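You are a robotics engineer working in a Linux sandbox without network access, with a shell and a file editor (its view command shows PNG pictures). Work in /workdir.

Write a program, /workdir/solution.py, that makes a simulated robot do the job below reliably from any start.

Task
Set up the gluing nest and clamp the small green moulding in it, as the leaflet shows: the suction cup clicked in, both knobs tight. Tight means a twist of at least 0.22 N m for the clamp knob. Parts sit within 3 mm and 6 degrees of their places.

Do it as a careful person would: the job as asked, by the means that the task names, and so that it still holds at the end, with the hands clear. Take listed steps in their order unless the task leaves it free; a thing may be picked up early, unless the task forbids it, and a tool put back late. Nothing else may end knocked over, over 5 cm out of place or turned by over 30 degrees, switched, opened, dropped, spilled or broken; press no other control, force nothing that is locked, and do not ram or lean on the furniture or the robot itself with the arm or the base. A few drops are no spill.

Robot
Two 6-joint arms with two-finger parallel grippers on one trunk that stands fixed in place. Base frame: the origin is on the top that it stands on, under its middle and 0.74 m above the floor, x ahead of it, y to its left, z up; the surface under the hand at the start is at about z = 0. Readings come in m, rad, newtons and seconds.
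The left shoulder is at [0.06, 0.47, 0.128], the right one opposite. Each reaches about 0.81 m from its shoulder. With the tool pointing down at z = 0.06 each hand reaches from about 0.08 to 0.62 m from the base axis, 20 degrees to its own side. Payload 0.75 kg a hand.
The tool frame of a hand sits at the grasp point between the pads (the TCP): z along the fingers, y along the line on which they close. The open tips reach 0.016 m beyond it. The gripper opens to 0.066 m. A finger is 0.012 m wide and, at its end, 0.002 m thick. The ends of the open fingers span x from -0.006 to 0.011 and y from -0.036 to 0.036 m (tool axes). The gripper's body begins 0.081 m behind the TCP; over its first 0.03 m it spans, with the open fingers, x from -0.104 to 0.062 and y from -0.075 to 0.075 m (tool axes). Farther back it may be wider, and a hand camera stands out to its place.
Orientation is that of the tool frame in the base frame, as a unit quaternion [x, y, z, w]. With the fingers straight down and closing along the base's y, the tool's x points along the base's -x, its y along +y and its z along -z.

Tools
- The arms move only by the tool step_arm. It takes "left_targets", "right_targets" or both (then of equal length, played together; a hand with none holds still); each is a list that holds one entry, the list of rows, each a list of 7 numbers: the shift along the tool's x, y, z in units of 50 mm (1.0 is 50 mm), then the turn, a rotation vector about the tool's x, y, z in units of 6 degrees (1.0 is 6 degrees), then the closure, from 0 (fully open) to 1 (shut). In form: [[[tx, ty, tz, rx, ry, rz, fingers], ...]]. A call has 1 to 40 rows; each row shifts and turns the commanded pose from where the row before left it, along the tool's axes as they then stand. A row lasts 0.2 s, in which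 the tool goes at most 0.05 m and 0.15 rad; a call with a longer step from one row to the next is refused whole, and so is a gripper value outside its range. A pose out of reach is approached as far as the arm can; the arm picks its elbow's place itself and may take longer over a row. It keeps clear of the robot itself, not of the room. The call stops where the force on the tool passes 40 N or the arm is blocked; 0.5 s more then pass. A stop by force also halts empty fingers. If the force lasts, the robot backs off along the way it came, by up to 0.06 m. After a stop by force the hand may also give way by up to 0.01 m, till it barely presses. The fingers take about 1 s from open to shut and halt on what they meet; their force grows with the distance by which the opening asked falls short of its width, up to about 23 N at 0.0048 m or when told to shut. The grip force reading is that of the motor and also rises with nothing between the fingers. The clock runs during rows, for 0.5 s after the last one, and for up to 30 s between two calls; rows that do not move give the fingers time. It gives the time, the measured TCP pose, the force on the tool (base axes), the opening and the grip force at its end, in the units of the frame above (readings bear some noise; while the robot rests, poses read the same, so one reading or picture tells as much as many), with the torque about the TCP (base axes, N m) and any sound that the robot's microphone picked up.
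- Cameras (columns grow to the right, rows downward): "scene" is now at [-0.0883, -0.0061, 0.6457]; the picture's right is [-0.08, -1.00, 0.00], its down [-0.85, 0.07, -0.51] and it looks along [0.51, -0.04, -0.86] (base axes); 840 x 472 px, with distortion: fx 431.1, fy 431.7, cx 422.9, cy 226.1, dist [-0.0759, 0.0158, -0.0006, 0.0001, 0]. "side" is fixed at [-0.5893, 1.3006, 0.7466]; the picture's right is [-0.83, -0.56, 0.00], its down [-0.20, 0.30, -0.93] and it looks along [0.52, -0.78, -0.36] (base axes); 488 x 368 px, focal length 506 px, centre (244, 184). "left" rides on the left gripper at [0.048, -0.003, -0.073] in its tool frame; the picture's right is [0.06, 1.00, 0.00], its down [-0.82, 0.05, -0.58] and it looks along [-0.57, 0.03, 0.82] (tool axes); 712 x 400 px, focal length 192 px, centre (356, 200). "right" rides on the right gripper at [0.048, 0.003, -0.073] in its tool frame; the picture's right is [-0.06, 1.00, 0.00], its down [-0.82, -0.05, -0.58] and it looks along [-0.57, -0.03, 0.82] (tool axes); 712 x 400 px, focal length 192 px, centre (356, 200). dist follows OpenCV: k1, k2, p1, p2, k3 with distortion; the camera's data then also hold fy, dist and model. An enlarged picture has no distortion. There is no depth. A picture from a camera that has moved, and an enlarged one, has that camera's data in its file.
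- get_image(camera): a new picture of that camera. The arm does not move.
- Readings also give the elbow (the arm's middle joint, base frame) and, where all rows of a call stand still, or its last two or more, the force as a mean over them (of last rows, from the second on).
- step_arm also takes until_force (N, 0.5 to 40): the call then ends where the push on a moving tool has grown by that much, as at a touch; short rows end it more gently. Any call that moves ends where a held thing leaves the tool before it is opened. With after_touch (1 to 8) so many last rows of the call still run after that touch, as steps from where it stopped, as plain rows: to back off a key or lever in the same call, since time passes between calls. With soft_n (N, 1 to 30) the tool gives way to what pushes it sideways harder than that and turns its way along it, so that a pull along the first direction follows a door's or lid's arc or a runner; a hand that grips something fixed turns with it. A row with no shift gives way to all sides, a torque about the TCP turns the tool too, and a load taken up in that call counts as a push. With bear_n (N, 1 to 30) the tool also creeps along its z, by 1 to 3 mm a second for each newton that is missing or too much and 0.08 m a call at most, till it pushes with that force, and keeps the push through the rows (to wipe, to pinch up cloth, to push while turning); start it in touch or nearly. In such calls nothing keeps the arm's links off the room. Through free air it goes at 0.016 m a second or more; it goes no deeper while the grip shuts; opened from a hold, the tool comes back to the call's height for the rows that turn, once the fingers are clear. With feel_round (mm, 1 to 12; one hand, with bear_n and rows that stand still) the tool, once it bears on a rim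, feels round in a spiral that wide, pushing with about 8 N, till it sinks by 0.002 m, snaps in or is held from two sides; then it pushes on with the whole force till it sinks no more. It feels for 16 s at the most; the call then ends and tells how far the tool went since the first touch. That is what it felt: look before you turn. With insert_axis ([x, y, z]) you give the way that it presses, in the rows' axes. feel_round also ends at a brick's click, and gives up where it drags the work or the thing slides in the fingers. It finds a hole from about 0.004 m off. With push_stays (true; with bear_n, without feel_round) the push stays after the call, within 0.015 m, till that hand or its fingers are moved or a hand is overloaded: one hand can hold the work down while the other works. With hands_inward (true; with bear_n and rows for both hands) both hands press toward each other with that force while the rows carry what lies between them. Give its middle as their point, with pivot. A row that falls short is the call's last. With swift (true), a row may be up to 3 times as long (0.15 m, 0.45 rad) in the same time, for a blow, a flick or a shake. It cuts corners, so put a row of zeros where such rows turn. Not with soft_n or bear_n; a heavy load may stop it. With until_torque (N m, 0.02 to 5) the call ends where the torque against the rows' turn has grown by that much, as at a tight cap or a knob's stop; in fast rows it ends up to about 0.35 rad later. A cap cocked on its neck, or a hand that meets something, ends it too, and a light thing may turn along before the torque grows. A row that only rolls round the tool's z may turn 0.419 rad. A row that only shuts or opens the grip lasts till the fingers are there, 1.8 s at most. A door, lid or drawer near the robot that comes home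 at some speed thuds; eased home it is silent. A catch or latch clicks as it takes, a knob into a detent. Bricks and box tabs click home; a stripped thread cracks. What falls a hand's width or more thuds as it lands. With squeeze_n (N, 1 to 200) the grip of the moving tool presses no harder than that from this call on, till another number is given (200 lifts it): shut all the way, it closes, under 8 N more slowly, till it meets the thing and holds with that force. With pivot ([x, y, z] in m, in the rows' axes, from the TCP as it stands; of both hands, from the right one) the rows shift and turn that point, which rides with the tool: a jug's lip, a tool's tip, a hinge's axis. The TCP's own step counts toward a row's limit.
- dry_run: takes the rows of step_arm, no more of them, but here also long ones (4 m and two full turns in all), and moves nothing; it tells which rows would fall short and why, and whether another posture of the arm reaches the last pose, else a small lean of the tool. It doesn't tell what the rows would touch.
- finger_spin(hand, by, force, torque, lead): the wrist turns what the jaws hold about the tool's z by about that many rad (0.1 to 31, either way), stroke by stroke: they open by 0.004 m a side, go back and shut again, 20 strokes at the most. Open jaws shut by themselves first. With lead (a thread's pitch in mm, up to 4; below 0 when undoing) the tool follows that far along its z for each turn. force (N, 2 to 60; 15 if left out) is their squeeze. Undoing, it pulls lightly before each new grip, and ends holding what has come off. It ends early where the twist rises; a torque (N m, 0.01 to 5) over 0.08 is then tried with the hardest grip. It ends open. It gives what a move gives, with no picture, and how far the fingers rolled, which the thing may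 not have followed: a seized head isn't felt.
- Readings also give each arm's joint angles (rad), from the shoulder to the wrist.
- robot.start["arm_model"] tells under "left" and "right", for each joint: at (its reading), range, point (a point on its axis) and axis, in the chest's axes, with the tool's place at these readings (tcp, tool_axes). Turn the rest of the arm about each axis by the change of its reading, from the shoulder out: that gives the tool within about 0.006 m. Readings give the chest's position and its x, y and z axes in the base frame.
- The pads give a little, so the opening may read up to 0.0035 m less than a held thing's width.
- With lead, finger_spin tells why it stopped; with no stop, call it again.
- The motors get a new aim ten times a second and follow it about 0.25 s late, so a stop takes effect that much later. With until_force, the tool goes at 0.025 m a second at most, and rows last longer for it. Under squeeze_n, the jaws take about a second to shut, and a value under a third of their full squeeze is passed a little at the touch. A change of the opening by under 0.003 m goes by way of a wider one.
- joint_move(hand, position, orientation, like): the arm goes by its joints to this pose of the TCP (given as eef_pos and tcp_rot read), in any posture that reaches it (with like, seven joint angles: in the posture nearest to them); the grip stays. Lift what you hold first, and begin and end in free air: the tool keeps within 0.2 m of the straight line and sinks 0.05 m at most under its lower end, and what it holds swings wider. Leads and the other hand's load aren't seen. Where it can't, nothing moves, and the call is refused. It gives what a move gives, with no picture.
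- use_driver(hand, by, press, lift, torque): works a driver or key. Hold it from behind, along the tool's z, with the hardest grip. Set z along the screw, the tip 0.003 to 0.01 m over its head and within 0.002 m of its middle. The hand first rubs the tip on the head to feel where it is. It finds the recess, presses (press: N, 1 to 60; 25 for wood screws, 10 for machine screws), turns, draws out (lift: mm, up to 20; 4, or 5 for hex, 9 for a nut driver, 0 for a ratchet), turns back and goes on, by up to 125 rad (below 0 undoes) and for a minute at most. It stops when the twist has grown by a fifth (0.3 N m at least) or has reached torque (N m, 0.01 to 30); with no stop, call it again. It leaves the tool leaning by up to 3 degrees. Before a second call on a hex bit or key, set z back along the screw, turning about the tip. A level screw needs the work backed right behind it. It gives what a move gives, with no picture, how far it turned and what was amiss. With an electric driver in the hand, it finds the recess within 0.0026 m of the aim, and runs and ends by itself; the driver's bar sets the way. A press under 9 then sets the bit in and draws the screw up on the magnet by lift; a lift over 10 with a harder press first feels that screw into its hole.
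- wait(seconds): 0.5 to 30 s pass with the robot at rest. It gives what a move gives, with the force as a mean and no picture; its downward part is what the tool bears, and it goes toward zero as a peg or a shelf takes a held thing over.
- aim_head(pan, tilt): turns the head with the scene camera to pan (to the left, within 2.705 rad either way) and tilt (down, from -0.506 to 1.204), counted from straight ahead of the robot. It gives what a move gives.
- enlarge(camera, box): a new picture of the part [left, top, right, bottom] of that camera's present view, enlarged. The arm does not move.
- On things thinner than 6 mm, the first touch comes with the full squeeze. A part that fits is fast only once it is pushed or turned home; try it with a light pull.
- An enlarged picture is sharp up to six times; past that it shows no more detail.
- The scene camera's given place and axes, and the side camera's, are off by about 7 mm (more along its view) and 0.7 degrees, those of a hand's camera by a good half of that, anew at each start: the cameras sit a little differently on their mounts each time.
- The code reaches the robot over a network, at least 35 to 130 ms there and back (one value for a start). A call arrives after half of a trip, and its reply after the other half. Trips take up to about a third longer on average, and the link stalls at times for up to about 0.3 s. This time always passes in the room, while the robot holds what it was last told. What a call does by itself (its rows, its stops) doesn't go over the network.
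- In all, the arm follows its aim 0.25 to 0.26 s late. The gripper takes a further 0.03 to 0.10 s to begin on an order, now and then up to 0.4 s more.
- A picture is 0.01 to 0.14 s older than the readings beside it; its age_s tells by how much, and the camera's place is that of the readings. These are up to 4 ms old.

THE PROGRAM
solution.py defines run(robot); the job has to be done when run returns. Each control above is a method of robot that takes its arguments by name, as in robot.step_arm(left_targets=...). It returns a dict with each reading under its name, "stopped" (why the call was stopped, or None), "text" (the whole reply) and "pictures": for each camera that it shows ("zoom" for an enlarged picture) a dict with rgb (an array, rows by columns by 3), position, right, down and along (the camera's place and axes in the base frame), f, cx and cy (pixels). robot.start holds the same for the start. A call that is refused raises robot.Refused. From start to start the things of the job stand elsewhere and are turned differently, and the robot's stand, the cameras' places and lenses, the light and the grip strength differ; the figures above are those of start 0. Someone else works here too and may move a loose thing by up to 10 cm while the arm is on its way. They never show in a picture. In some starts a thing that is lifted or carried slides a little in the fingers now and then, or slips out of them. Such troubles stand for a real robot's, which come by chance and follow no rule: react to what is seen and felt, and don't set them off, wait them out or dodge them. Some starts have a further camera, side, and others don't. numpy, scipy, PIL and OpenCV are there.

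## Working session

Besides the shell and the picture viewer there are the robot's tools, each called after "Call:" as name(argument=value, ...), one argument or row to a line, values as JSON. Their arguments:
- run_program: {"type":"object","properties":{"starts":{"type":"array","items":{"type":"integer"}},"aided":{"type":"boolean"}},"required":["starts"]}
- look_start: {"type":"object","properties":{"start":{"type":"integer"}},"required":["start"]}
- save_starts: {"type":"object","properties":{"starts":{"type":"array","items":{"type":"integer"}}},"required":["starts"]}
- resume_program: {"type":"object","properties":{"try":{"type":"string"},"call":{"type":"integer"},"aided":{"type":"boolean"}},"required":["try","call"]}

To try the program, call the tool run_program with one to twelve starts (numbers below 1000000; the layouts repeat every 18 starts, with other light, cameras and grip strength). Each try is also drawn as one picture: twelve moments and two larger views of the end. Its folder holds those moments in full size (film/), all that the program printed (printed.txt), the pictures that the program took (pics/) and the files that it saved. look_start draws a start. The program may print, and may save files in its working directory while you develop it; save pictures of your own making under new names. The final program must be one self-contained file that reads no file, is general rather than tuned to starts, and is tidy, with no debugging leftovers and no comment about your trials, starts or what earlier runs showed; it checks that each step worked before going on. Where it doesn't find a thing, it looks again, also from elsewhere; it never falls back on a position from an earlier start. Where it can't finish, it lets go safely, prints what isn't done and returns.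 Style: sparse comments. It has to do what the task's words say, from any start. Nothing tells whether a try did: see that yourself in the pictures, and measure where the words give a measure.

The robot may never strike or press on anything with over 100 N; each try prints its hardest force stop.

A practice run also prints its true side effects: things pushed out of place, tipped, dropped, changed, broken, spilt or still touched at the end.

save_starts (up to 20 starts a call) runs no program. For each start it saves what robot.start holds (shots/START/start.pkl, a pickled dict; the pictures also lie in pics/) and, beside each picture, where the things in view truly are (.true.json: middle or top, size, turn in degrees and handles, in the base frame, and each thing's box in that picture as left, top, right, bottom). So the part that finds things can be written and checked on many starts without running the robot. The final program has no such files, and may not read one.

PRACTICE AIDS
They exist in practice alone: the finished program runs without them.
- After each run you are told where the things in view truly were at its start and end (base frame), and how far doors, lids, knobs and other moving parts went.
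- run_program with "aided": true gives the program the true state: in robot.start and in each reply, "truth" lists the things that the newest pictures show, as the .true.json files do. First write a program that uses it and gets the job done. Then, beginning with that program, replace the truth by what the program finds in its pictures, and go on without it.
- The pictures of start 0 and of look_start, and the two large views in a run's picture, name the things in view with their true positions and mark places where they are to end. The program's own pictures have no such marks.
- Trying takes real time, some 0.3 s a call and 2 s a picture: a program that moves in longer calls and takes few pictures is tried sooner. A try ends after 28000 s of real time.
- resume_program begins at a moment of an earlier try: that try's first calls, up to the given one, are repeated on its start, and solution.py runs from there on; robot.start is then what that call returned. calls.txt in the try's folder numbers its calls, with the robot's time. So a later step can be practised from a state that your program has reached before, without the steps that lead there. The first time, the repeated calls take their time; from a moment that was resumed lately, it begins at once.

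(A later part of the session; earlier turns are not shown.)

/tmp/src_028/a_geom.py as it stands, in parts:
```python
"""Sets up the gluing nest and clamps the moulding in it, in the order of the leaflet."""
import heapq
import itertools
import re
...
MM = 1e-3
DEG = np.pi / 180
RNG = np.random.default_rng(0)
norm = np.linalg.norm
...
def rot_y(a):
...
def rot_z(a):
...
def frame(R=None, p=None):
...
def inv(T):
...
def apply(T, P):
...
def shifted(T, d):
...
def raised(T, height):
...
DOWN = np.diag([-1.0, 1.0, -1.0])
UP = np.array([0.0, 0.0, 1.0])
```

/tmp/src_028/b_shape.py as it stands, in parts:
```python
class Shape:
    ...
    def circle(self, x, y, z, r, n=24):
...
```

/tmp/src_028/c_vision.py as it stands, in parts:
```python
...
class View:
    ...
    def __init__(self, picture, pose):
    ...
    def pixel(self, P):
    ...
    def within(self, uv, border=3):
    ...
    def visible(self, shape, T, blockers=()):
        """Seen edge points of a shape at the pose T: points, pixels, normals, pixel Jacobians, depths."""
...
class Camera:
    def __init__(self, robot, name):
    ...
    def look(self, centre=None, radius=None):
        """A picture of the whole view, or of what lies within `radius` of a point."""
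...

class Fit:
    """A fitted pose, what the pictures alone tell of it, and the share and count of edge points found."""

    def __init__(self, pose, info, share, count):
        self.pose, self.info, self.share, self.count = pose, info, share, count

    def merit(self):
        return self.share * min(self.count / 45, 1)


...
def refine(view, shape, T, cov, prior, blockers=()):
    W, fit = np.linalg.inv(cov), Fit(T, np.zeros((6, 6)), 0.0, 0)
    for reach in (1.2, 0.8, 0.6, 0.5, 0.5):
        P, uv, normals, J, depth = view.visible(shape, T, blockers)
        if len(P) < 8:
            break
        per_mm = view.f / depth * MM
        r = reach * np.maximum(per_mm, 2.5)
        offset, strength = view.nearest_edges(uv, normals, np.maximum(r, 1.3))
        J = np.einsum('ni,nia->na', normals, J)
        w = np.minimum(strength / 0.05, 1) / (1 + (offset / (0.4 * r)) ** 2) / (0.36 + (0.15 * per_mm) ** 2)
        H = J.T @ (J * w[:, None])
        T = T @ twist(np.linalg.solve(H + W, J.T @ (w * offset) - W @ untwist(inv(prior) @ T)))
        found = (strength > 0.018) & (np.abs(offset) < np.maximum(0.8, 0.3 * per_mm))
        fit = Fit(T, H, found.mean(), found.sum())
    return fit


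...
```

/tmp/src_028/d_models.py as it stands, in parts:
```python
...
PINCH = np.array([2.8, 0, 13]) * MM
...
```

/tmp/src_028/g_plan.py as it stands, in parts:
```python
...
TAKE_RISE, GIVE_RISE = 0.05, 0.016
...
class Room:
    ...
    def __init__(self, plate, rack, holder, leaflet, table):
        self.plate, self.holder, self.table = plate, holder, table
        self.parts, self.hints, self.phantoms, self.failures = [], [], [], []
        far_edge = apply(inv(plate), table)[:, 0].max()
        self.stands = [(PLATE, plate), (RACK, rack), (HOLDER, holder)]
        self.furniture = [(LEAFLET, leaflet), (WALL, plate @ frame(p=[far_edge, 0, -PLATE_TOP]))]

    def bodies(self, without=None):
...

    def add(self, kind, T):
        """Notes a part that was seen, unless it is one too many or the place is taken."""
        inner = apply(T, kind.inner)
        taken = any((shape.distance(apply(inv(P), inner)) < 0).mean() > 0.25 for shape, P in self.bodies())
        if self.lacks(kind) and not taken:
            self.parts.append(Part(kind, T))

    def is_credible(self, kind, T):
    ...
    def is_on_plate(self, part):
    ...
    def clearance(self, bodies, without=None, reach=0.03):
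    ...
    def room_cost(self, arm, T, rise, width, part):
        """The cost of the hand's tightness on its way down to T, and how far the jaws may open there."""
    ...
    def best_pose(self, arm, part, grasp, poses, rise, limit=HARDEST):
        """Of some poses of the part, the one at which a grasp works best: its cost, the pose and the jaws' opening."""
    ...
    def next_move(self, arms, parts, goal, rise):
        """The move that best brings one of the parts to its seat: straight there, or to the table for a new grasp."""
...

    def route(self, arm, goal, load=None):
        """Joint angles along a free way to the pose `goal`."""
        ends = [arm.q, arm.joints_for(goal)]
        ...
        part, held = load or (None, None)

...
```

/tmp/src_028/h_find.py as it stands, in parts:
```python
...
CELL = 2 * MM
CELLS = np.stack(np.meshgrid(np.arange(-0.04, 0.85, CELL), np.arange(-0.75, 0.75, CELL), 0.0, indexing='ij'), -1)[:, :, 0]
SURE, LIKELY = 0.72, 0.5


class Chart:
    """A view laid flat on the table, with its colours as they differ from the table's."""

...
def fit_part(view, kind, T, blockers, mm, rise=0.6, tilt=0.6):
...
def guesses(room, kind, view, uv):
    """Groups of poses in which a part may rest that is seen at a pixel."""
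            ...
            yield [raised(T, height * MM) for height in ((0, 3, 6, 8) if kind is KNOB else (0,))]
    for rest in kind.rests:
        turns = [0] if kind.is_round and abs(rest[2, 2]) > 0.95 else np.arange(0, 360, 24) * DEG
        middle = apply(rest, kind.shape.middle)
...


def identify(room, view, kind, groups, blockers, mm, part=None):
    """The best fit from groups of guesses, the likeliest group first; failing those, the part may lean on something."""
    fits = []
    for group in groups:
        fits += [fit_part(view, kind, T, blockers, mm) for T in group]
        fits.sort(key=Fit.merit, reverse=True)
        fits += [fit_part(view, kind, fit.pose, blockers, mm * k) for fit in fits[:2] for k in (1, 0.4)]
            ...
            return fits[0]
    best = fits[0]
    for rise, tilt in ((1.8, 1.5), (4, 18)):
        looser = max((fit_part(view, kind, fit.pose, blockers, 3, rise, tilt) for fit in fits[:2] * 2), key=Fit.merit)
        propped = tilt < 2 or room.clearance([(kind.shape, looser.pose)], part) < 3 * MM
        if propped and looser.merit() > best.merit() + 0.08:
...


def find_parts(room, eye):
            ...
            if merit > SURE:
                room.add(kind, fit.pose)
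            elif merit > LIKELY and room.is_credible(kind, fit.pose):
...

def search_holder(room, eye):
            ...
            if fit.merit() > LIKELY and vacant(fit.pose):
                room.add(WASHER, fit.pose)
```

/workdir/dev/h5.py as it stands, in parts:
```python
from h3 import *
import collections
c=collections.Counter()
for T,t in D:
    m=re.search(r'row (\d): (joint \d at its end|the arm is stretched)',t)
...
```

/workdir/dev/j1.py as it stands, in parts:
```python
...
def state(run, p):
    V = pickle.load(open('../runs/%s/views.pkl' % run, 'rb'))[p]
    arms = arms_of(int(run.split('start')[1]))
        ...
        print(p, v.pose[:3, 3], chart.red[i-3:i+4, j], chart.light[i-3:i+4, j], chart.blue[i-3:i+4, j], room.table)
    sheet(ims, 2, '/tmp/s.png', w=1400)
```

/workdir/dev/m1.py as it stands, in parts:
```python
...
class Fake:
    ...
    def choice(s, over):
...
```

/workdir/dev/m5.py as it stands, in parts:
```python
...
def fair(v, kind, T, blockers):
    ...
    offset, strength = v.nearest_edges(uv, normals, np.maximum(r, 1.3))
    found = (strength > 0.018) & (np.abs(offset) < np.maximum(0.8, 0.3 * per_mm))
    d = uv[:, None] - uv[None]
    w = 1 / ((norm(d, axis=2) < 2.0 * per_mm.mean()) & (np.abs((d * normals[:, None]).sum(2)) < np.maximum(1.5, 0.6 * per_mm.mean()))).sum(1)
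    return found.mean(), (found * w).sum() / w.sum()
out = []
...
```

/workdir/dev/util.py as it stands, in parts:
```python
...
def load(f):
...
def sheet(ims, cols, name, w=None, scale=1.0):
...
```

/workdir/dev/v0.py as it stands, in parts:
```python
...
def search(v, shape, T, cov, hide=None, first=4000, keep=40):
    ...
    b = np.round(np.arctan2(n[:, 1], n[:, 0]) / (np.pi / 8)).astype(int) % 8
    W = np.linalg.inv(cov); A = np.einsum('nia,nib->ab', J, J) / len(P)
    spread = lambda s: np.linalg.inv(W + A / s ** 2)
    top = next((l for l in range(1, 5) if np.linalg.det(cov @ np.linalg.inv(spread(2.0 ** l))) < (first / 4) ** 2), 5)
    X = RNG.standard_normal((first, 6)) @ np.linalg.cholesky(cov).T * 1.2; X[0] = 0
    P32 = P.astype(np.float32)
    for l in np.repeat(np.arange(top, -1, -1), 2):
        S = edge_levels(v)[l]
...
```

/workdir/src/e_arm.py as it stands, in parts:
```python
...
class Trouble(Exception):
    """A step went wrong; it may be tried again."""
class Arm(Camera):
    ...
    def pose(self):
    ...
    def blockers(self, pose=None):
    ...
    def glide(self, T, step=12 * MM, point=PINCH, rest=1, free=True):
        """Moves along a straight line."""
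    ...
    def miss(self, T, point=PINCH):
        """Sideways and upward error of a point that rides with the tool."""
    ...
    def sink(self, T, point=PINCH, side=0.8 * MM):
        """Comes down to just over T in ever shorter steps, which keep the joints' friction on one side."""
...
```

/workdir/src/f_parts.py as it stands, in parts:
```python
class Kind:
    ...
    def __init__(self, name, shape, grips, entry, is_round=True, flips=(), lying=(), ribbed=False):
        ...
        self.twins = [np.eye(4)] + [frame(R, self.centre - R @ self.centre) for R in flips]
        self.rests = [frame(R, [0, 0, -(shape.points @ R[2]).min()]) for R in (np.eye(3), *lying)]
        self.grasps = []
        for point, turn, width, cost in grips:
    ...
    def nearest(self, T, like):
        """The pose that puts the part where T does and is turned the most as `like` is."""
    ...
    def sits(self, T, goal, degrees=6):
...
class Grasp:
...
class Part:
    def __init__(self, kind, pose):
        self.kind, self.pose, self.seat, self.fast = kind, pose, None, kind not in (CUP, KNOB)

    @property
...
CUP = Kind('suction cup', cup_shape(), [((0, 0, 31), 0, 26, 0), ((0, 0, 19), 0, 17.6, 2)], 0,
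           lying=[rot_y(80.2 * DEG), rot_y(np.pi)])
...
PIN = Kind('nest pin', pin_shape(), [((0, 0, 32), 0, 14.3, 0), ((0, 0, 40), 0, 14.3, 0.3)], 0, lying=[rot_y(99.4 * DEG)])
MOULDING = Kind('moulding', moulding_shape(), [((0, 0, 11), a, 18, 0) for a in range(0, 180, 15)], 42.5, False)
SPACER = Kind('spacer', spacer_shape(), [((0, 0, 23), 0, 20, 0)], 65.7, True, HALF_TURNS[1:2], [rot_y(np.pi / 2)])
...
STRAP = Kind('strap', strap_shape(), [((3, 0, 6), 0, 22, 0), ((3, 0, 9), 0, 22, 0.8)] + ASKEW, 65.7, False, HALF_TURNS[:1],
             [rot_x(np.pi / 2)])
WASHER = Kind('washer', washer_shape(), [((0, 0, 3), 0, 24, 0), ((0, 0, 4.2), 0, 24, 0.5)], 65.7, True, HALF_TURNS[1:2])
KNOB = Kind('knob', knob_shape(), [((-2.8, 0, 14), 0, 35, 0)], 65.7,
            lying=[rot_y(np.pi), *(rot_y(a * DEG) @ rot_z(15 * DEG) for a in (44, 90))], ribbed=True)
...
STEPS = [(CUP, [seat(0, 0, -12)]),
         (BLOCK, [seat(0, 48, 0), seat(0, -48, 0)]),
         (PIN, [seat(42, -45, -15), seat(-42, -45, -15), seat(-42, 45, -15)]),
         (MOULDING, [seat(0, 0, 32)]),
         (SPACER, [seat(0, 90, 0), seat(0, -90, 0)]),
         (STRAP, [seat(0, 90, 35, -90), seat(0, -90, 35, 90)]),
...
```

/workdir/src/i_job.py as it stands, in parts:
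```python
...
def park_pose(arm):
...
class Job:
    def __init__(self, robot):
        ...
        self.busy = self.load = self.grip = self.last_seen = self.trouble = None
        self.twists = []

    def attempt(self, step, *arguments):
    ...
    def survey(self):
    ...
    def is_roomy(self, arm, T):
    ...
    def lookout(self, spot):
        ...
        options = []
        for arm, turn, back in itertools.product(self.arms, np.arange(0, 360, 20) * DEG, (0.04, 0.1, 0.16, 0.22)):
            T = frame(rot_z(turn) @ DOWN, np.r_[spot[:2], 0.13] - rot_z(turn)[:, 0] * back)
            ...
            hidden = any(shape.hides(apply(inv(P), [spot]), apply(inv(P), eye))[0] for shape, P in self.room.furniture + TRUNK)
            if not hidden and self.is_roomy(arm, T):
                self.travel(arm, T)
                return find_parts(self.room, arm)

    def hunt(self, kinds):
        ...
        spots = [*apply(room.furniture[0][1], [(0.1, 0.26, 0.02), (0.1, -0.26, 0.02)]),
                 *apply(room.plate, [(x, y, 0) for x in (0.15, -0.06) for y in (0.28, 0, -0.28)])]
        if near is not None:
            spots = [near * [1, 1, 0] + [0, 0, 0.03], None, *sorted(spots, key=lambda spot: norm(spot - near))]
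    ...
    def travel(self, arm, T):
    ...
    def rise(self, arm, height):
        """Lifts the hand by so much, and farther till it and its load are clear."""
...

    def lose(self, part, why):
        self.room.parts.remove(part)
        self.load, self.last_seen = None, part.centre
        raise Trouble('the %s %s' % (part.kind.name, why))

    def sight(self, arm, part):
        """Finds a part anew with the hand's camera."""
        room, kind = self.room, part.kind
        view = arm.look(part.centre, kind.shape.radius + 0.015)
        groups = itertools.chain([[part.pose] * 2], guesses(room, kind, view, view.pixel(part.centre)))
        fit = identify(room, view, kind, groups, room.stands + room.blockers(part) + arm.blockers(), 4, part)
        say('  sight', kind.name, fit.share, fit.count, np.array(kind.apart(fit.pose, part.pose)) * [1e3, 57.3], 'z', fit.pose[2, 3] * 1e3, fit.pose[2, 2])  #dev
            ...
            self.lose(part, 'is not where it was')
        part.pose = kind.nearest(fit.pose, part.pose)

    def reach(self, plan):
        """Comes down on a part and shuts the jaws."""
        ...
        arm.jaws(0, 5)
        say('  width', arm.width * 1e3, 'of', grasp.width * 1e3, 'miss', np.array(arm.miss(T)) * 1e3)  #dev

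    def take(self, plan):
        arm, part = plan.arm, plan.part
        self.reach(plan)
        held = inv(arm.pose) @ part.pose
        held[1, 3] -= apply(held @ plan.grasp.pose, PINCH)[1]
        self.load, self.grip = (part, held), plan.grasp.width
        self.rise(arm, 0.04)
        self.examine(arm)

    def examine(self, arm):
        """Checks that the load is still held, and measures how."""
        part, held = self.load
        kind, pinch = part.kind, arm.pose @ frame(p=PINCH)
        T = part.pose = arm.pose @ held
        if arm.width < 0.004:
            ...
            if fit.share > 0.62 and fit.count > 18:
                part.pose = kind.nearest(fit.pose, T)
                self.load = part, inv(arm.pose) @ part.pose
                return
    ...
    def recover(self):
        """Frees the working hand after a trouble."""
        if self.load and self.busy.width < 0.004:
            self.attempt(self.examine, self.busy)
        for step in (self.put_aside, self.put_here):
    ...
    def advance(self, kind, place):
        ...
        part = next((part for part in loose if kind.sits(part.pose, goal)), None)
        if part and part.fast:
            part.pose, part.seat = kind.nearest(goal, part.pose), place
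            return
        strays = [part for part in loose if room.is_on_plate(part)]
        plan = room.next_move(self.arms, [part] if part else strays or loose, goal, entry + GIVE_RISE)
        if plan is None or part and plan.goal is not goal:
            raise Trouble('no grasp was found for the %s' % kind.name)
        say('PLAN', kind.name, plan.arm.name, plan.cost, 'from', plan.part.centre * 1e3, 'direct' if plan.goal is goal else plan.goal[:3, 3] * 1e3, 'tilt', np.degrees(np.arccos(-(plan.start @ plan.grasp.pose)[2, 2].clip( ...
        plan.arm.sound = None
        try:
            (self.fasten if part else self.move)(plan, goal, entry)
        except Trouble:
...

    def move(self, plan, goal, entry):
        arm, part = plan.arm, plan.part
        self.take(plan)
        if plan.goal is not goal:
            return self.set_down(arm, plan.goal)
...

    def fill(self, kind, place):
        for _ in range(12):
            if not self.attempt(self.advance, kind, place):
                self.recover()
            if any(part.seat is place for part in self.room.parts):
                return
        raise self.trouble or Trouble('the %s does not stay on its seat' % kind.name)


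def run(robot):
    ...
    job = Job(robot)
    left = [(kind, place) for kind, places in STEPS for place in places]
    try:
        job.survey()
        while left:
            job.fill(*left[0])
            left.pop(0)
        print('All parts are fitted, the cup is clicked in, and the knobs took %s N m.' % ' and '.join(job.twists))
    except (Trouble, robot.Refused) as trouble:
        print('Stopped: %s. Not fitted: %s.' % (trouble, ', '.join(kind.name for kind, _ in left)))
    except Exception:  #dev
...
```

```bash
cd /workdir; python3 - <<'EOF'
import re
p='src/c_vision.py'; s=open(p).read()
s=s.replace('''    def __init__(self, pose, info, share, count):
        self.pose, self.info, self.share, self.count = pose, info, share, count

    def merit(self):
        return self.share * min(self.count / 45, 1)
''','''    def __init__(self, pose, info, found, crowding):
        self.pose, self.info, self.share, self.count = pose, info, found.mean(), found.sum()
        self.uncrowded_share = np.average(found, weights=1 / crowding)

    def merit(self):
        return min(self.share, self.uncrowded_share + 0.05) * min(self.count / 45, 1)


def crowding(uv, normals, per_mm):
    """How many edge points fall together on a short piece of one line in the picture."""
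    d = uv[:, None] - uv
    return ((norm(d, axis=2) < 2 * per_mm) & (np.abs((d * normals[:, None]).sum(2)) < max(1.5, 0.6 * per_mm))).sum(1)
''')
s=s.replace('''    W, fit = np.linalg.inv(cov), Fit(T, np.zeros((6, 6)), 0.0, 0)
    for reach in (1.2, 0.8, 0.6, 0.5, 0.5):
        P, uv, normals, J, depth = view.visible(shape, T, blockers)
        if len(P) < 8:
            break
''','''    W = np.linalg.inv(cov)
    for reach in (1.2, 0.8, 0.6, 0.5, 0.5):
        P, uv, normals, J, depth = view.visible(shape, T, blockers)
        if len(P) < 8:
            return Fit(T, np.zeros((6, 6)), np.zeros(1), np.ones(1))
''')
s=s.replace('''        found = (strength > 0.018) & (np.abs(offset) < np.maximum(0.8, 0.3 * per_mm))
        fit = Fit(T, H, found.mean(), found.sum())
    return fit
''','''    found = (strength > 0.018) & (np.abs(offset) < np.maximum(0.8, 0.3 * per_mm))
    return Fit(T, H, found, crowding(uv, normals, per_mm.mean()))
''')
open(p,'w').write(s)
EOF
cd dev; head -12 f1.py; cat > m6.py <<'EOF'
from j1 import *
for run, name, test in (('030_start5', 'nest pin', lambda t: 110 < t['tilt']), ('030_start4', 'moulding', lambda t: t['centre'][2] > 0.05), ('030_start4', 'strap', lambda t: True)):
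    L = pickle.load(open('../runs/%s/log.pkl' % run, 'rb')); last = None
    for e in L:
        if e['tag'] == 'call' and 'truth' in e['r']:
            t = [(t['centre'], t['yaw'], t['tilt']) for t in e['r']['truth'] if name in t['name'] and test(t)]
            if t and t != last and (name != 'strap' or any(x[2] > 60 for x in t)): print(run, e['call'], e['pic'], t); last = t
EOF
OMP_NUM_THREADS=1 python3 m6.py | head -40; grep -n -E "STRESS|TROUBLE|PLAN" ../runs/030_start4/say.txt | tail -22 | cut -c1-170
```

```text
from d1 import *
import sys, time
VERB = [True]
def say(*a):
    if VERB[0]: print(' '.join(np.array2string(np.asarray(x), precision=1, suppress_small=True) if isinstance(x, np.ndarray) else '%.2f' % x if isinstance(x, float) else str(x) for x in a))
import core; core.say = say; core.note = lambda *a, **k: None
class FakeHead:
    def __init__(s, start):
        P = tiles(start); s.wide = P[0]; s.mosaic = stitch(P); s.viewpoint = given_pose(P[0]); s.n = 0
    def blockers(s): return []
    def look(s, centre=None, radius=None):
        s.n += 1
030_start5 276 104 [([0.381, -0.009, 0.021], 2.0, 135)]
030_start5 560 325 [([0.382, -0.01, 0.021], -2.0, 135)]
030_start4 279 99 [([0.098, 0.201, 0.051], 104.0, 0)]
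030_start4 281 100 [([0.25, 0.019, 0.12], -130.0, 1)]
030_start4 295 103 [([0.191, 0.048, 0.078], -108.0, 12)]
030_start4 297 104 [([0.3, 0.0, 0.088], -90.0, 0)]
030_start4 300 106 [([0.302, -0.001, 0.08], -90.0, 0)]
030_start4 301 106 [([0.301, 0.0, 0.073], -90.0, 1)]
030_start4 302 106 [([0.302, 0.0, 0.08], -90.0, 1)]
030_start4 303 106 [([0.303, -0.001, 0.078], -90.0, 0)]
030_start4 304 106 [([0.303, 0.001, 0.075], -90.0, 1)]
030_start4 305 106 [([0.302, 0.0, 0.077], -90.0, 1)]
030_start4 306 106 [([0.301, 0.0, 0.064], -90.0, 0)]
030_start4 307 106 [([0.302, 0.0, 0.062], -90.0, 0)]
030_start4 374 122 [([0.322, 0.006, 0.064], -112.0, 6)]
030_start4 375 122 [([0.321, 0.006, 0.064], -113.0, 1)]
030_start4 382 125 [([0.323, 0.007, 0.063], -112.0, 10)]
030_start4 383 125 [([0.325, 0.007, 0.063], -110.0, 23)]
030_start4 384 125 [([0.325, 0.008, 0.062], -109.0, 25)]
030_start4 385 125 [([0.325, 0.008, 0.062], -109.0, 26)]
030_start4 386 125 [([0.324, 0.007, 0.063], -110.0, 22)]
030_start4 387 125 [([0.325, 0.008, 0.062], -108.0, 27)]
030_start4 388 125 [([0.324, 0.007, 0.063], -109.0, 22)]
030_start4 389 125 [([0.324, 0.007, 0.063], -109.0, 23)]
030_start4 390 125 [([0.323, 0.006, 0.063], -110.0, 15)]
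030_start4 391 125 [([0.321, 0.006, 0.063], -110.0, 9)]
030_start4 392 125 [([0.318, 0.005, 0.068], -109.0, 7)]
030_start4 394 126 [([0.318, 0.007, 0.062], -108.0, 0)]
030_start4 420 132 [([0.288, 0.086, 0.061], 90.0, 0), ([0.38, -0.171, 0.011], 27.0, 90)]
164: 519.6 c312 p108 PLAN spacer right 0.97 from [ 230.85 -155.06   16.91] direct tilt 19.81 open 36.00
178: 562.7 c338 p114 PLAN spacer right 1.00 from [ 120.85 -336.78   17.58] direct tilt 20.07 open 36.00
190: 599.6 c362 p120 PLAN strap right 1.92 from [ 297.03 -219.21    6.46] direct tilt 19.91 open 38.00
194: 617.8 c373 p122 STRESS DROP strap [ 28.48  24.74 128.97]
195: 621.1 c375 p122 TROUBLE advance stress
196: 621.1 c375 p122 TROUBLE examine the strap is not in the hand
199: 630.5 c379 p124 PLAN strap left 1.79 from [414.76  62.78   5.8 ] direct tilt 0.67 open 38.00
211: 673.5 c408 p130 PLAN strap right 0.97 from [ 338.94 -426.3     6.19] direct tilt 0.35 open 38.00
215: 697.7 c419 p132 STRESS DROP strap [  17.94 -109.24  137.18]
216: 701.0 c421 p132 TROUBLE advance stress
217: 701.0 c421 p132 TROUBLE examine the strap is not in the hand
220: 709.7 c424 p134 TROUBLE advance no grasp was found for the strap
221: 709.7 c424 p134 TROUBLE advance no grasp was found for the strap
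222: 709.7 c424 p134 TROUBLE advance no grasp was found for the strap
223: 709.7 c424 p134 TROUBLE advance no grasp was found for the strap
224: 709.7 c424 p134 TROUBLE advance no grasp was found for the strap
225: 709.7 c424 p134 TROUBLE advance no grasp was found for the strap
226: 709.7 c424 p134 TROUBLE advance no grasp was found for the strap
227: 709.7 c424 p134 TROUBLE advance no grasp was found for the strap
228: 709.7 c424 p134 TROUBLE advance no grasp was found for the strap
229: 709.7 c424 p134 TROUBLE advance no grasp was found for the strap
230: 709.7 c424 p134 TROUBLE advance no grasp was found for the strap
```

View /workdir/start0/pics/000_side.png

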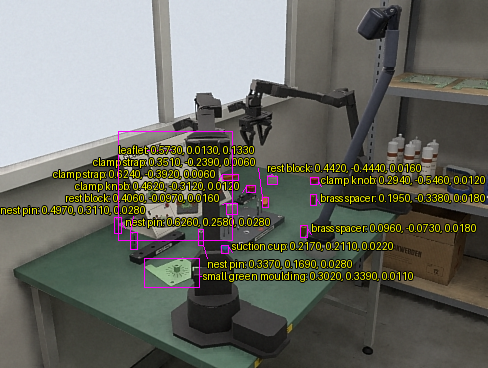

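```bash
cd /workdir; cat dev/d1.py | head -8; cat dev/core.py | head -5; python3 - <<'EOF'
p='src/f_parts.py'; s=open(p).read()
s=s.replace('''        self.rests = [frame(R, [0, 0, -(shape.points @ R[2]).min()]) for R in (np.eye(3), *lying)]
''','''        self.rests, self.leans = ([frame(R, [0, 0, -(shape.points @ R[2]).min()]) for R in turns]
                                  for turns in ((np.eye(3), *lying), (rot_y(50 * DEG), rot_y(130 * DEG))))
''')
s=s.replace('''    def __init__(self, kind, pose):
        self.kind, self.pose, self.seat, self.fast = kind, pose, None, kind not in (CUP, KNOB)
''','''    def __init__(self, kind, pose, sure=True):
        self.kind, self.pose, self.sure = kind, pose, sure
        self.seat, self.fast = None, kind not in (CUP, KNOB)
''')
open(p,'w').write(s)
p='src/g_plan.py'; s=open(p).read()
s=s.replace('''        self.parts, self.hints, self.phantoms, self.failures = [], [], [], []
''','''        self.parts, self.hints, self.phantoms, self.failures, self.upset = [], [], [], [], False
''')
s=s.replace('''    def add(self, kind, T):
        """Notes a part that was seen, unless it is one too many or the place is taken."""
        inner = apply(T, kind.inner)
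''','''    def add(self, kind, fit):
        """Notes a part that was seen, unless it is one too many or the place is taken."""
        inner = apply(fit.pose, kind.inner)
''')
s=s.replace('''            self.parts.append(Part(kind, T))
''','''            self.parts.append(Part(kind, fit.pose, fit.merit() > SURE))
''')
open(p,'w').write(s)
p='src/h_find.py'; s=open(p).read()
s=s.replace("room.add(kind, fit.pose)","room.add(kind, fit)").replace("room.add(WASHER, fit.pose)","room.add(WASHER, fit)")
s=s.replace("    for rest in kind.rests:\n        turns = [0]","    for rest in kind.rests + kind.leans * room.upset:\n        turns = [0]")
s=s.replace('''    fits = []
    for group in groups:
        fits += [fit_part(view, kind, T, blockers, mm) for T in group]
''','''    fits, leaders = [], []
    for group in groups:
        fits += [fit_part(view, kind, T, blockers, mm) for T in group]
        leaders.append(max(fits[-len(group):], key=Fit.merit))
''')
s=s.replace('''for fit in fits[:2] * 2), key=Fit.merit)
        propped''','''for fit in starts), key=Fit.merit)
        propped''')
s=s.replace('''    best = fits[0]
''','''    best, starts = fits[0], fits[:2] * 2 + leaders * room.upset
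''')
open(p,'w').write(s)
EOF
cd dev; cat > m7.py <<'EOF'
from j1 import *
run = '030_start5'; Vs = pickle.load(open('../runs/%s/views.pkl' % run, 'rb'))
room, *_ = state(run, 120); print(room.plate[:3, 3])
L = pickle.load(open('../runs/%s/log.pkl' % run, 'rb'))
pl = [t for e in L if e['tag'] == 'call' for t in e['r'].get('truth', []) if 'plate' in t['name']][0]; print(pl)
c = np.array([0.381, -0.009, 0.021]) + np.r_[room.plate[:2, 3] - pl['centre'][:2], 0]
ims = []; ps = []
for p in sorted(Vs):
    if p < 104: continue
    room, arms, eye, v, V = state(run, p)
    uv = v.pixel(c)
    if v.within(uv, 50) and apply(inv(v.pose), c)[2] > 0.03:
        im = cv2.resize(v.rgb.copy(), (712, 400)); k = 712 / v.size[0]; cv2.circle(im, tuple(map(int, uv * k)), 40, (255, 0, 255), 2)
        cv2.putText(im, 'p%d %s' % (p, 'W' * V['wide']), (8, 34), 0, 1.2, (255, 255, 0), 3); ims.append(im); ps.append(p)
print(ps); sheet(ims[:20], 4, '/tmp/s.png', w=1600)
EOF
OMP_NUM_THREADS=1 python3 m7.py
```

```text
from core import *
from c1 import pics
from b8 import plate_xy
STARTS = [18, 19, 20, 21, 24, 25, 27, 28, 29, 32, 33, 34]
def truth(s):
    t = json.load(open('../shots/%d/pics/000_scene.true.json' % s)); return t if isinstance(t, list) else t['things']
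def tiles(s): return [load(f) for f in pics('../runs/010_start%d' % s)]
def stitch(P, k=3):
import glob as _g, os as _o
for _f in sorted(_g.glob('/workdir/src/[a-y]_*.py')): exec(compile(open(_f).read(), _f, 'exec'))
from util import load, sheet, runlog, json, pickle, glob
np.set_printoptions(precision=4, suppress=True, linewidth=170)
def dots(v, P, im=None, col=(255, 0, 255), scale=1, r=14):
[0.289  0.0003 0.02  ]Traceback (most recent call last):
  File "/workdir/dev/m7.py", line 5, in <module>
    pl = [t for e in L if e['tag'] == 'call' for t in e['r'].get('truth', []) if 'plate' in t['name']][0]; print(pl)
         ~~~~~~~~~~~~~~~~~~~~~~~~~~~~~~~~~~~~~~~~~~~~~~~~~~~~~~~~~~~~~~~~~~~~~~~~~~~~~~~~~~~~~~~~~~~~~^^^
IndexError: list index out of range
```

```bash
cd /workdir/dev; python3 - <<'EOF'
s=open('m7.py').read()
s=s.replace("pl = [t for e in L if e['tag'] == 'call' for t in e['r'].get('truth', []) if 'plate' in t['name']][0]; print(pl)","pl = [t for e in L if e['tag'] == 'call' and e['call'] > 200 for t in e['r'].get('truth', []) if 'cup' in t['name']][0]; print(pl)")
open('m7.py','w').write(s)
EOF
OMP_NUM_THREADS=1 python3 m7.py
```

```text
[0.289  0.0003 0.02  ]
{'name': 'suction cup', 'centre': [0.288, 0.0, 0.03], 'size': [0.028, 0.028, 0.043], 'yaw': -52.0, 'tilt': 0, 'foot_top_z': [0.008, 0.051]}
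[104, 105, 110, 114, 117, 118, 124, 127, 130, 132, 133, 139, 149, 150, 152, 154, 155, 156, 159, 160, 161, 164, 165, 174, 177, 181, 182, 189, 194, 195, 197, 202, 209, 210, 212, 216, 217, 219, 223, 230, 233, 234, 235, 237, 250, 251]
```

View /tmp/s.png

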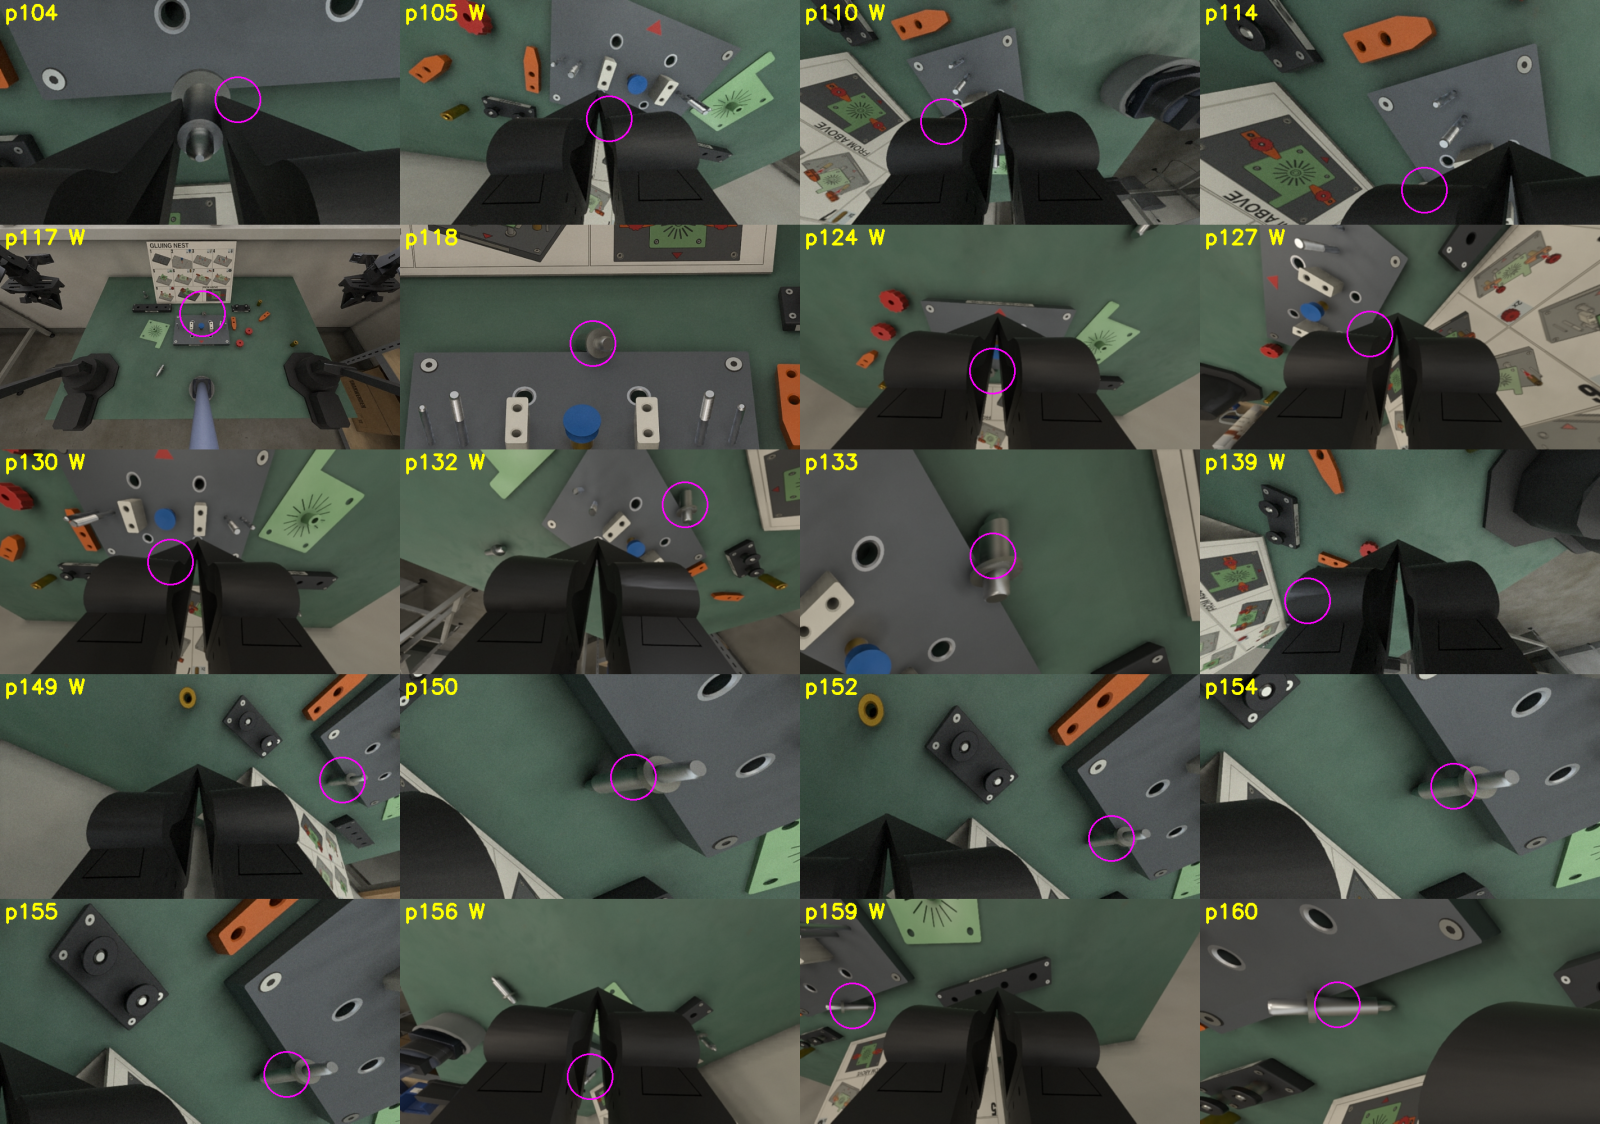

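```bash
cd /workdir/dev; cat > m8.py <<'EOF'
from j1 import *
run = '030_start5'; Vs = pickle.load(open('../runs/%s/views.pkl' % run, 'rb'))
c = np.array([0.382, -0.009, 0.021]); ims = []
for p in (118, 133, 150, 154, 160, 161, 165, 182, 195, 210, 217, 234):
    room, arms, eye, v, V = state(run, p); room.upset = True
    if V['wide']: continue
    t = time.time(); uv = v.pixel(c + RNG.normal(0, 0.005, 3))
    fit = identify(room, v, PIN, guesses(room, PIN, v, uv), room.bodies() + (eye.blockers() if eye else []), 0.3 * PIN.shape.radius / MM)
    print(p, 'merit %.2f share %.2f' % (fit.merit(), fit.share), fit.count, 'tilt %.0f' % np.degrees(np.arccos(fit.pose[2, 2])), (apply(fit.pose, PIN.shape.middle) - c) * 1e3, '%.1f s' % (time.time() - t))
EOF
OMP_NUM_THREADS=1 python3 m8.py 2>&1 | tail -20
```

```text
118 merit 0.62 share 0.62 61 tilt 136 [ 0.8408  0.6894 -1.3214] 7.4 s
133 merit 0.58 share 0.58 74 tilt 135 [ 1.5073 -0.4221 -1.9705] 8.6 s
150 merit 0.75 share 0.75 97 tilt 135 [0.294  1.4964 0.2697] 4.1 s
154 merit 0.75 share 0.75 97 tilt 135 [-0.9362  1.6142 -0.2173] 4.1 s
160 merit 0.67 share 0.67 117 tilt 134 [ 1.4065 -3.0985 -2.0881] 4.4 s
161 merit 0.65 share 0.65 112 tilt 134 [ 0.2685 -2.4948 -2.4561] 8.8 s
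165 merit 0.65 share 0.65 109 tilt 135 [-1.6158 -2.1678 -2.9587] 8.3 s
182 merit 0.63 share 0.63 62 tilt 136 [ 0.7474  0.7234 -1.2097] 7.6 s
210 merit 0.74 share 0.74 64 tilt 134 [ 0.6985  1.7669 -0.775 ] 6.5 s
217 merit 0.78 share 0.78 101 tilt 135 [ 0.4393 -0.1135  0.4124] 4.3 s
234 merit 0.55 share 0.55 72 tilt 136 [-0.7184  0.1953 -0.3408] 4.1 s
```

```bash
cd /workdir; python3 - <<'EOF'
def edit(p, *pairs):
    s=open(p).read()
    for a,b in pairs:
        assert s.count(a)==1,(p,a,s.count(a))
        s=s.replace(a,b)
    open(p,'w').write(s)
edit('src/h_find.py',
 ("np.arange(-0.04, 0.85, CELL)","np.arange(-0.14, 0.85, CELL)"),
 ("SURE, LIKELY = 0.72, 0.5\n",""),
)
edit('src/c_vision.py',
 ("class Fit:\n","SURE, LIKELY = 0.72, 0.5\n\n\nclass Fit:\n"))
edit('src/g_plan.py',
 ('''    def route(self, arm, goal, load=None):
''','''    def shove(self, arms, part):
        """The arm, and the poses between which its shut fingertips push a part by its top toward free room."""
        points, options = apply(part.pose, part.kind.shape.points), []
        for arm, a in itertools.product(arms, np.arange(0, 360, 15) * DEG):
            way = rot_z(a)[:, 0]
            depth = ((part.centre - points) @ way).max()
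            tip = np.r_[(part.centre - way * (depth + 0.016))[:2], max(points[:, 2].max() - 5 * MM, 4 * MM)]
            turns = [rot_z(a + turn) @ DOWN @ rot_y(tilt) for turn in (0, np.pi) for tilt in (-0.5, 0, 0.5)]
            poses = np.array([frame(R, tip - R @ PINCH) for R in turns])
            cost, T, _ = self.best_pose(arm, None, Grasp(np.eye(4), 0, 0), poses, TAKE_RISE)
            free = self.clearance([(part.kind.shape, shifted(part.pose, way * 0.025 + UP * 4 * MM))], part)
            if T is not None and free > 0 and self.room_cost(arm, shifted(T, way * 0.036), 0, 0, part)[1]:
                options.append((cost + 100 * (2 * depth - free), arm, T, shifted(T, way * 0.036)))
        if not options:
            raise Trouble('the %s cannot be pushed either' % part.kind.name)
        return min(options, key=lambda option: option[0])[1:]

    def route(self, arm, goal, load=None):
'''))
edit('src/i_job.py',
 ("        self.twists = []\n","        self.twists, self.shaken = [], False\n"),
 ("(0.04, 0.1, 0.16, 0.22)","(0.03, 0.1, 0.16, 0.22)"),
 ('''            if not hidden and self.is_roomy(arm, T):
                self.travel(arm, T)
''','''            if not hidden and self.is_roomy(arm, T):
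                arm.closure = 0.0
                self.travel(arm, T)
'''),
 ('''for x in (0.15, -0.06) for y in (0.28, 0, -0.28)])]
''','''for x in (0.15, -0.06) for y in (0.28, 0, -0.28)]),
                 *np.array([(0, 0.2, 0.02), (0, -0.2, 0.02)])]
'''),
 ("                room.add(kind, fit.pose)\n","                room.add(kind, fit)\n"),
 ('''    def lose(self, part, why):
        self.room.parts.remove(part)
        self.load, self.last_seen = None, part.centre
        raise''','''    def lose(self, part, why):
        self.room.parts.remove(part)
        self.last_seen, self.room.upset = part.centre, True
        if self.load and self.load[0] is part:
            self.load = None
        raise'''),
 ('''    def sight(self, arm, part):
        """Finds a part anew with the hand's camera."""
        room, kind = self.room, part.kind
        view = arm.look(part.centre, kind.shape.radius + 0.015)
''','''    def sight(self, eye, part):
        """Finds a part anew near where it was."""
        room, kind = self.room, part.kind
        view = eye.look(part.centre, kind.shape.radius + 0.015)
'''),
 ("room.stands + room.blockers(part) + arm.blockers(), 4, part)","room.stands + room.blockers(part) + eye.blockers(), 4, part)"),
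 ('''        part.pose = kind.nearest(fit.pose, part.pose)

    def reach''','''        part.pose, part.sure = kind.nearest(fit.pose, part.pose), part.sure or fit.merit() > SURE

    def reach'''),
 ('''np.array(arm.miss(T)) * 1e3)  #dev

    def take(self, plan):
''','''np.array(arm.miss(T)) * 1e3)  #dev
        if arm.width < 0.004:
            room.phantoms.append(part)
            self.lose(part, 'is not between the jaws')

    def nudge(self, part):
        arm, start, end = self.room.shove(self.arms, part)
        say('NUDGE', arm.name, start[:3, 3] * 1e3, end[:3, 3] * 1e3, start[:3, 2])  #dev
        arm.closure = 1.0
        self.travel(arm, raised(start, TAKE_RISE))
        arm.sink(start, side=2 * MM)
        arm.glide(end, 4 * MM, free=False)
        self.rise(arm, 0.04)

    def take(self, plan):
'''),
 ('''                part.pose = kind.nearest(fit.pose, T)
                self.load''','''                part.pose, part.sure = kind.nearest(fit.pose, T), True
                self.load'''),
 ('''        """Frees the working hand after a trouble."""
''','''        """Frees the working hand after a trouble."""
        self.shaken = True
'''),
 ("        if part and part.fast:\n","        if part and part.fast and part.sure:\n"),
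 ('''        strays = [part for part in loose if room.is_on_plate(part)]
        plan = room.next_move(self.arms, [part] if part else strays or loose, goal, entry + GIVE_RISE)
        if plan is None or part and plan.goal is not goal:
            raise Trouble('no grasp was found for the %s' % kind.name)
''','''        choice = [part] if part else [stray for stray in loose if room.is_on_plate(stray)] or loose
        plan = room.next_move(self.arms, choice, goal, entry + GIVE_RISE)
        if plan is None and not part:
            self.attempt(self.nudge, choice[0])
        if plan is None or part and plan.goal is not goal:
            self.lose(choice[0], 'cannot be gripped as it lies')
'''),
 ("(self.fasten if part else self.move)","(self.fasten if part and not part.fast else self.move)"),
 ('''    def move(self, plan, goal, entry):
        arm, part = plan.arm, plan.part
        self.take(plan)
''','''    def check_moulding(self, arm):
        """Till the straps are on, a falling part can knock the moulding off its pins."""
        moulding = next(part for part in self.room.parts if part.kind is MOULDING)
        self.travel(arm, park_pose(arm))
        self.sight(self.head, moulding)
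        if not MOULDING.sits(moulding.pose, self.room.plate @ moulding.seat):
            moulding.seat = None
            raise Trouble('the moulding was knocked off its pins')
        moulding.pose = self.room.plate @ moulding.seat

    def move(self, plan, goal, entry):
        arm, part = plan.arm, plan.part
        self.take(plan)
        if self.shaken and part.kind in (SPACER, STRAP):
            self.check_moulding(arm)
        self.shaken = False
'''),
 ('''    def fill(self, kind, place):
        for _ in range(12):
            if not self.attempt(self.advance, kind, place):
                self.recover()
            if any(part.seat is place for part in self.room.parts):
                return
        raise self.trouble or Trouble('the %s does not stay on its seat' % kind.name)
''','''    def vacancies(self):
        filled = [part.seat for part in self.room.parts] if self.room else []
        return [(kind, place) for kind, places in STEPS for place in places if not any(place is other for other in filled)]

    def assemble(self):
        attempts = collections.Counter()
        while self.vacancies():
            kind, place = self.vacancies()[0]
            attempts[id(place)] += 1
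            if attempts[id(place)] > 16:
                raise self.trouble or Trouble('the %s does not stay on its seat' % kind.name)
            if not self.attempt(self.advance, kind, place):
                self.recover()
'''),
 ('''    left = [(kind, place) for kind, places in STEPS for place in places]
    try:
        job.survey()
        while left:
            job.fill(*left[0])
            left.pop(0)
''','''    try:
        job.survey()
        job.assemble()
'''),
 ("for kind, _ in left)))","for kind, _ in job.vacancies())))"),
)
edit('src/a_geom.py',("import heapq\n","import collections\nimport heapq\n"))
EOF
grep -n "x0\|table" src/h_find.py; cd dev; cat > m9.py <<'EOF'
from j1 import *
for run in ['030_start%d' % n for n in (9, 8, 4, 2, 3, 5, 0, 11, 6)]:
    room, *_ = state(run, 20); print(run, room.plate[:2, 3], room.table[:, :2].ravel())
EOF
OMP_NUM_THREADS=1 python3 m9.py
```

```text
10:    """A view laid flat on the table, with its colours as they differ from the table's."""
12:    def __init__(self, view, table_cells, bodies=()):
17:        sample = t[table_cells & self.seen & self.free_of(bodies)]
19:            raise Trouble('the table is not in view')
89:    (x0, y0), (x1, y1) = np.percentile(points[:, :2], [0.1, 99.9], axis=0)
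90:    table = apply(plate, [(x, y, -PLATE_TOP) for x, y in ((x0, y0), (x1, y0), (x1, y1), (x0, y1))])
91:    on_table, flat = cells_in(table), spread([10, 10, 1], [0.3, 0.3, 2])
92:    dark = (chart.red > 0.08) & (chart.light < -0.3) & on_table & chart.free_of(TRUNK, 0.025)
96:    paper = np.uint8((chart.red > 0.08) & (chart.light > 0.25) & on_table)
102:    return Room(plate, rack, holder, leaflet, table)
145:    on_table = cv2.erode(np.uint8(cells_in(room.table)), np.ones((11, 11))) > 0
146:    chart = Chart(eye.look(), on_table, room.bodies() + eye.blockers())
147:    ground = on_table & chart.seen & chart.free_of(room.furniture + eye.blockers(), 4 * MM) & chart.free_of(TRUNK, 0.025)
030_start9 [0.3357 0.0478] [-0.0443 -0.545   0.7337 -0.5501  0.7415  0.6402 -0.0365  0.6453]
030_start8 [ 0.2548 -0.0425] [-0.0348 -0.6423  0.6645 -0.6342  0.6506  0.5573 -0.0487  0.5491]
030_start4 [0.2782 0.0179] [-0.0347 -0.5823  0.6896 -0.5726  0.6738  0.6185 -0.0506  0.6089]
030_start2 [ 0.186  -0.0021] [-0.0385 -0.5987  0.5918 -0.5964  0.5875  0.5948 -0.0428  0.5925]
030_start3 [ 0.2335 -0.0399] [-0.036  -0.6376  0.6418 -0.6319  0.6318  0.5584 -0.046   0.5527]
030_start5 [0.289  0.0003] [-0.0374 -0.5974  0.6938 -0.5933  0.6872  0.5966 -0.0441  0.5925]
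030_start0 [0.296  0.0067] [-0.0466 -0.5861  0.6939 -0.5926  0.7043  0.5984 -0.0362  0.6049]
030_start11 [0.238  0.0493] [-0.0398 -0.5462  0.6402 -0.5458  0.6395  0.6442 -0.0404  0.6439]
030_start6 [ 0.246  -0.0452] [-0.038  -0.6414  0.6512 -0.6385  0.6462  0.5513 -0.0429  0.5484]
```

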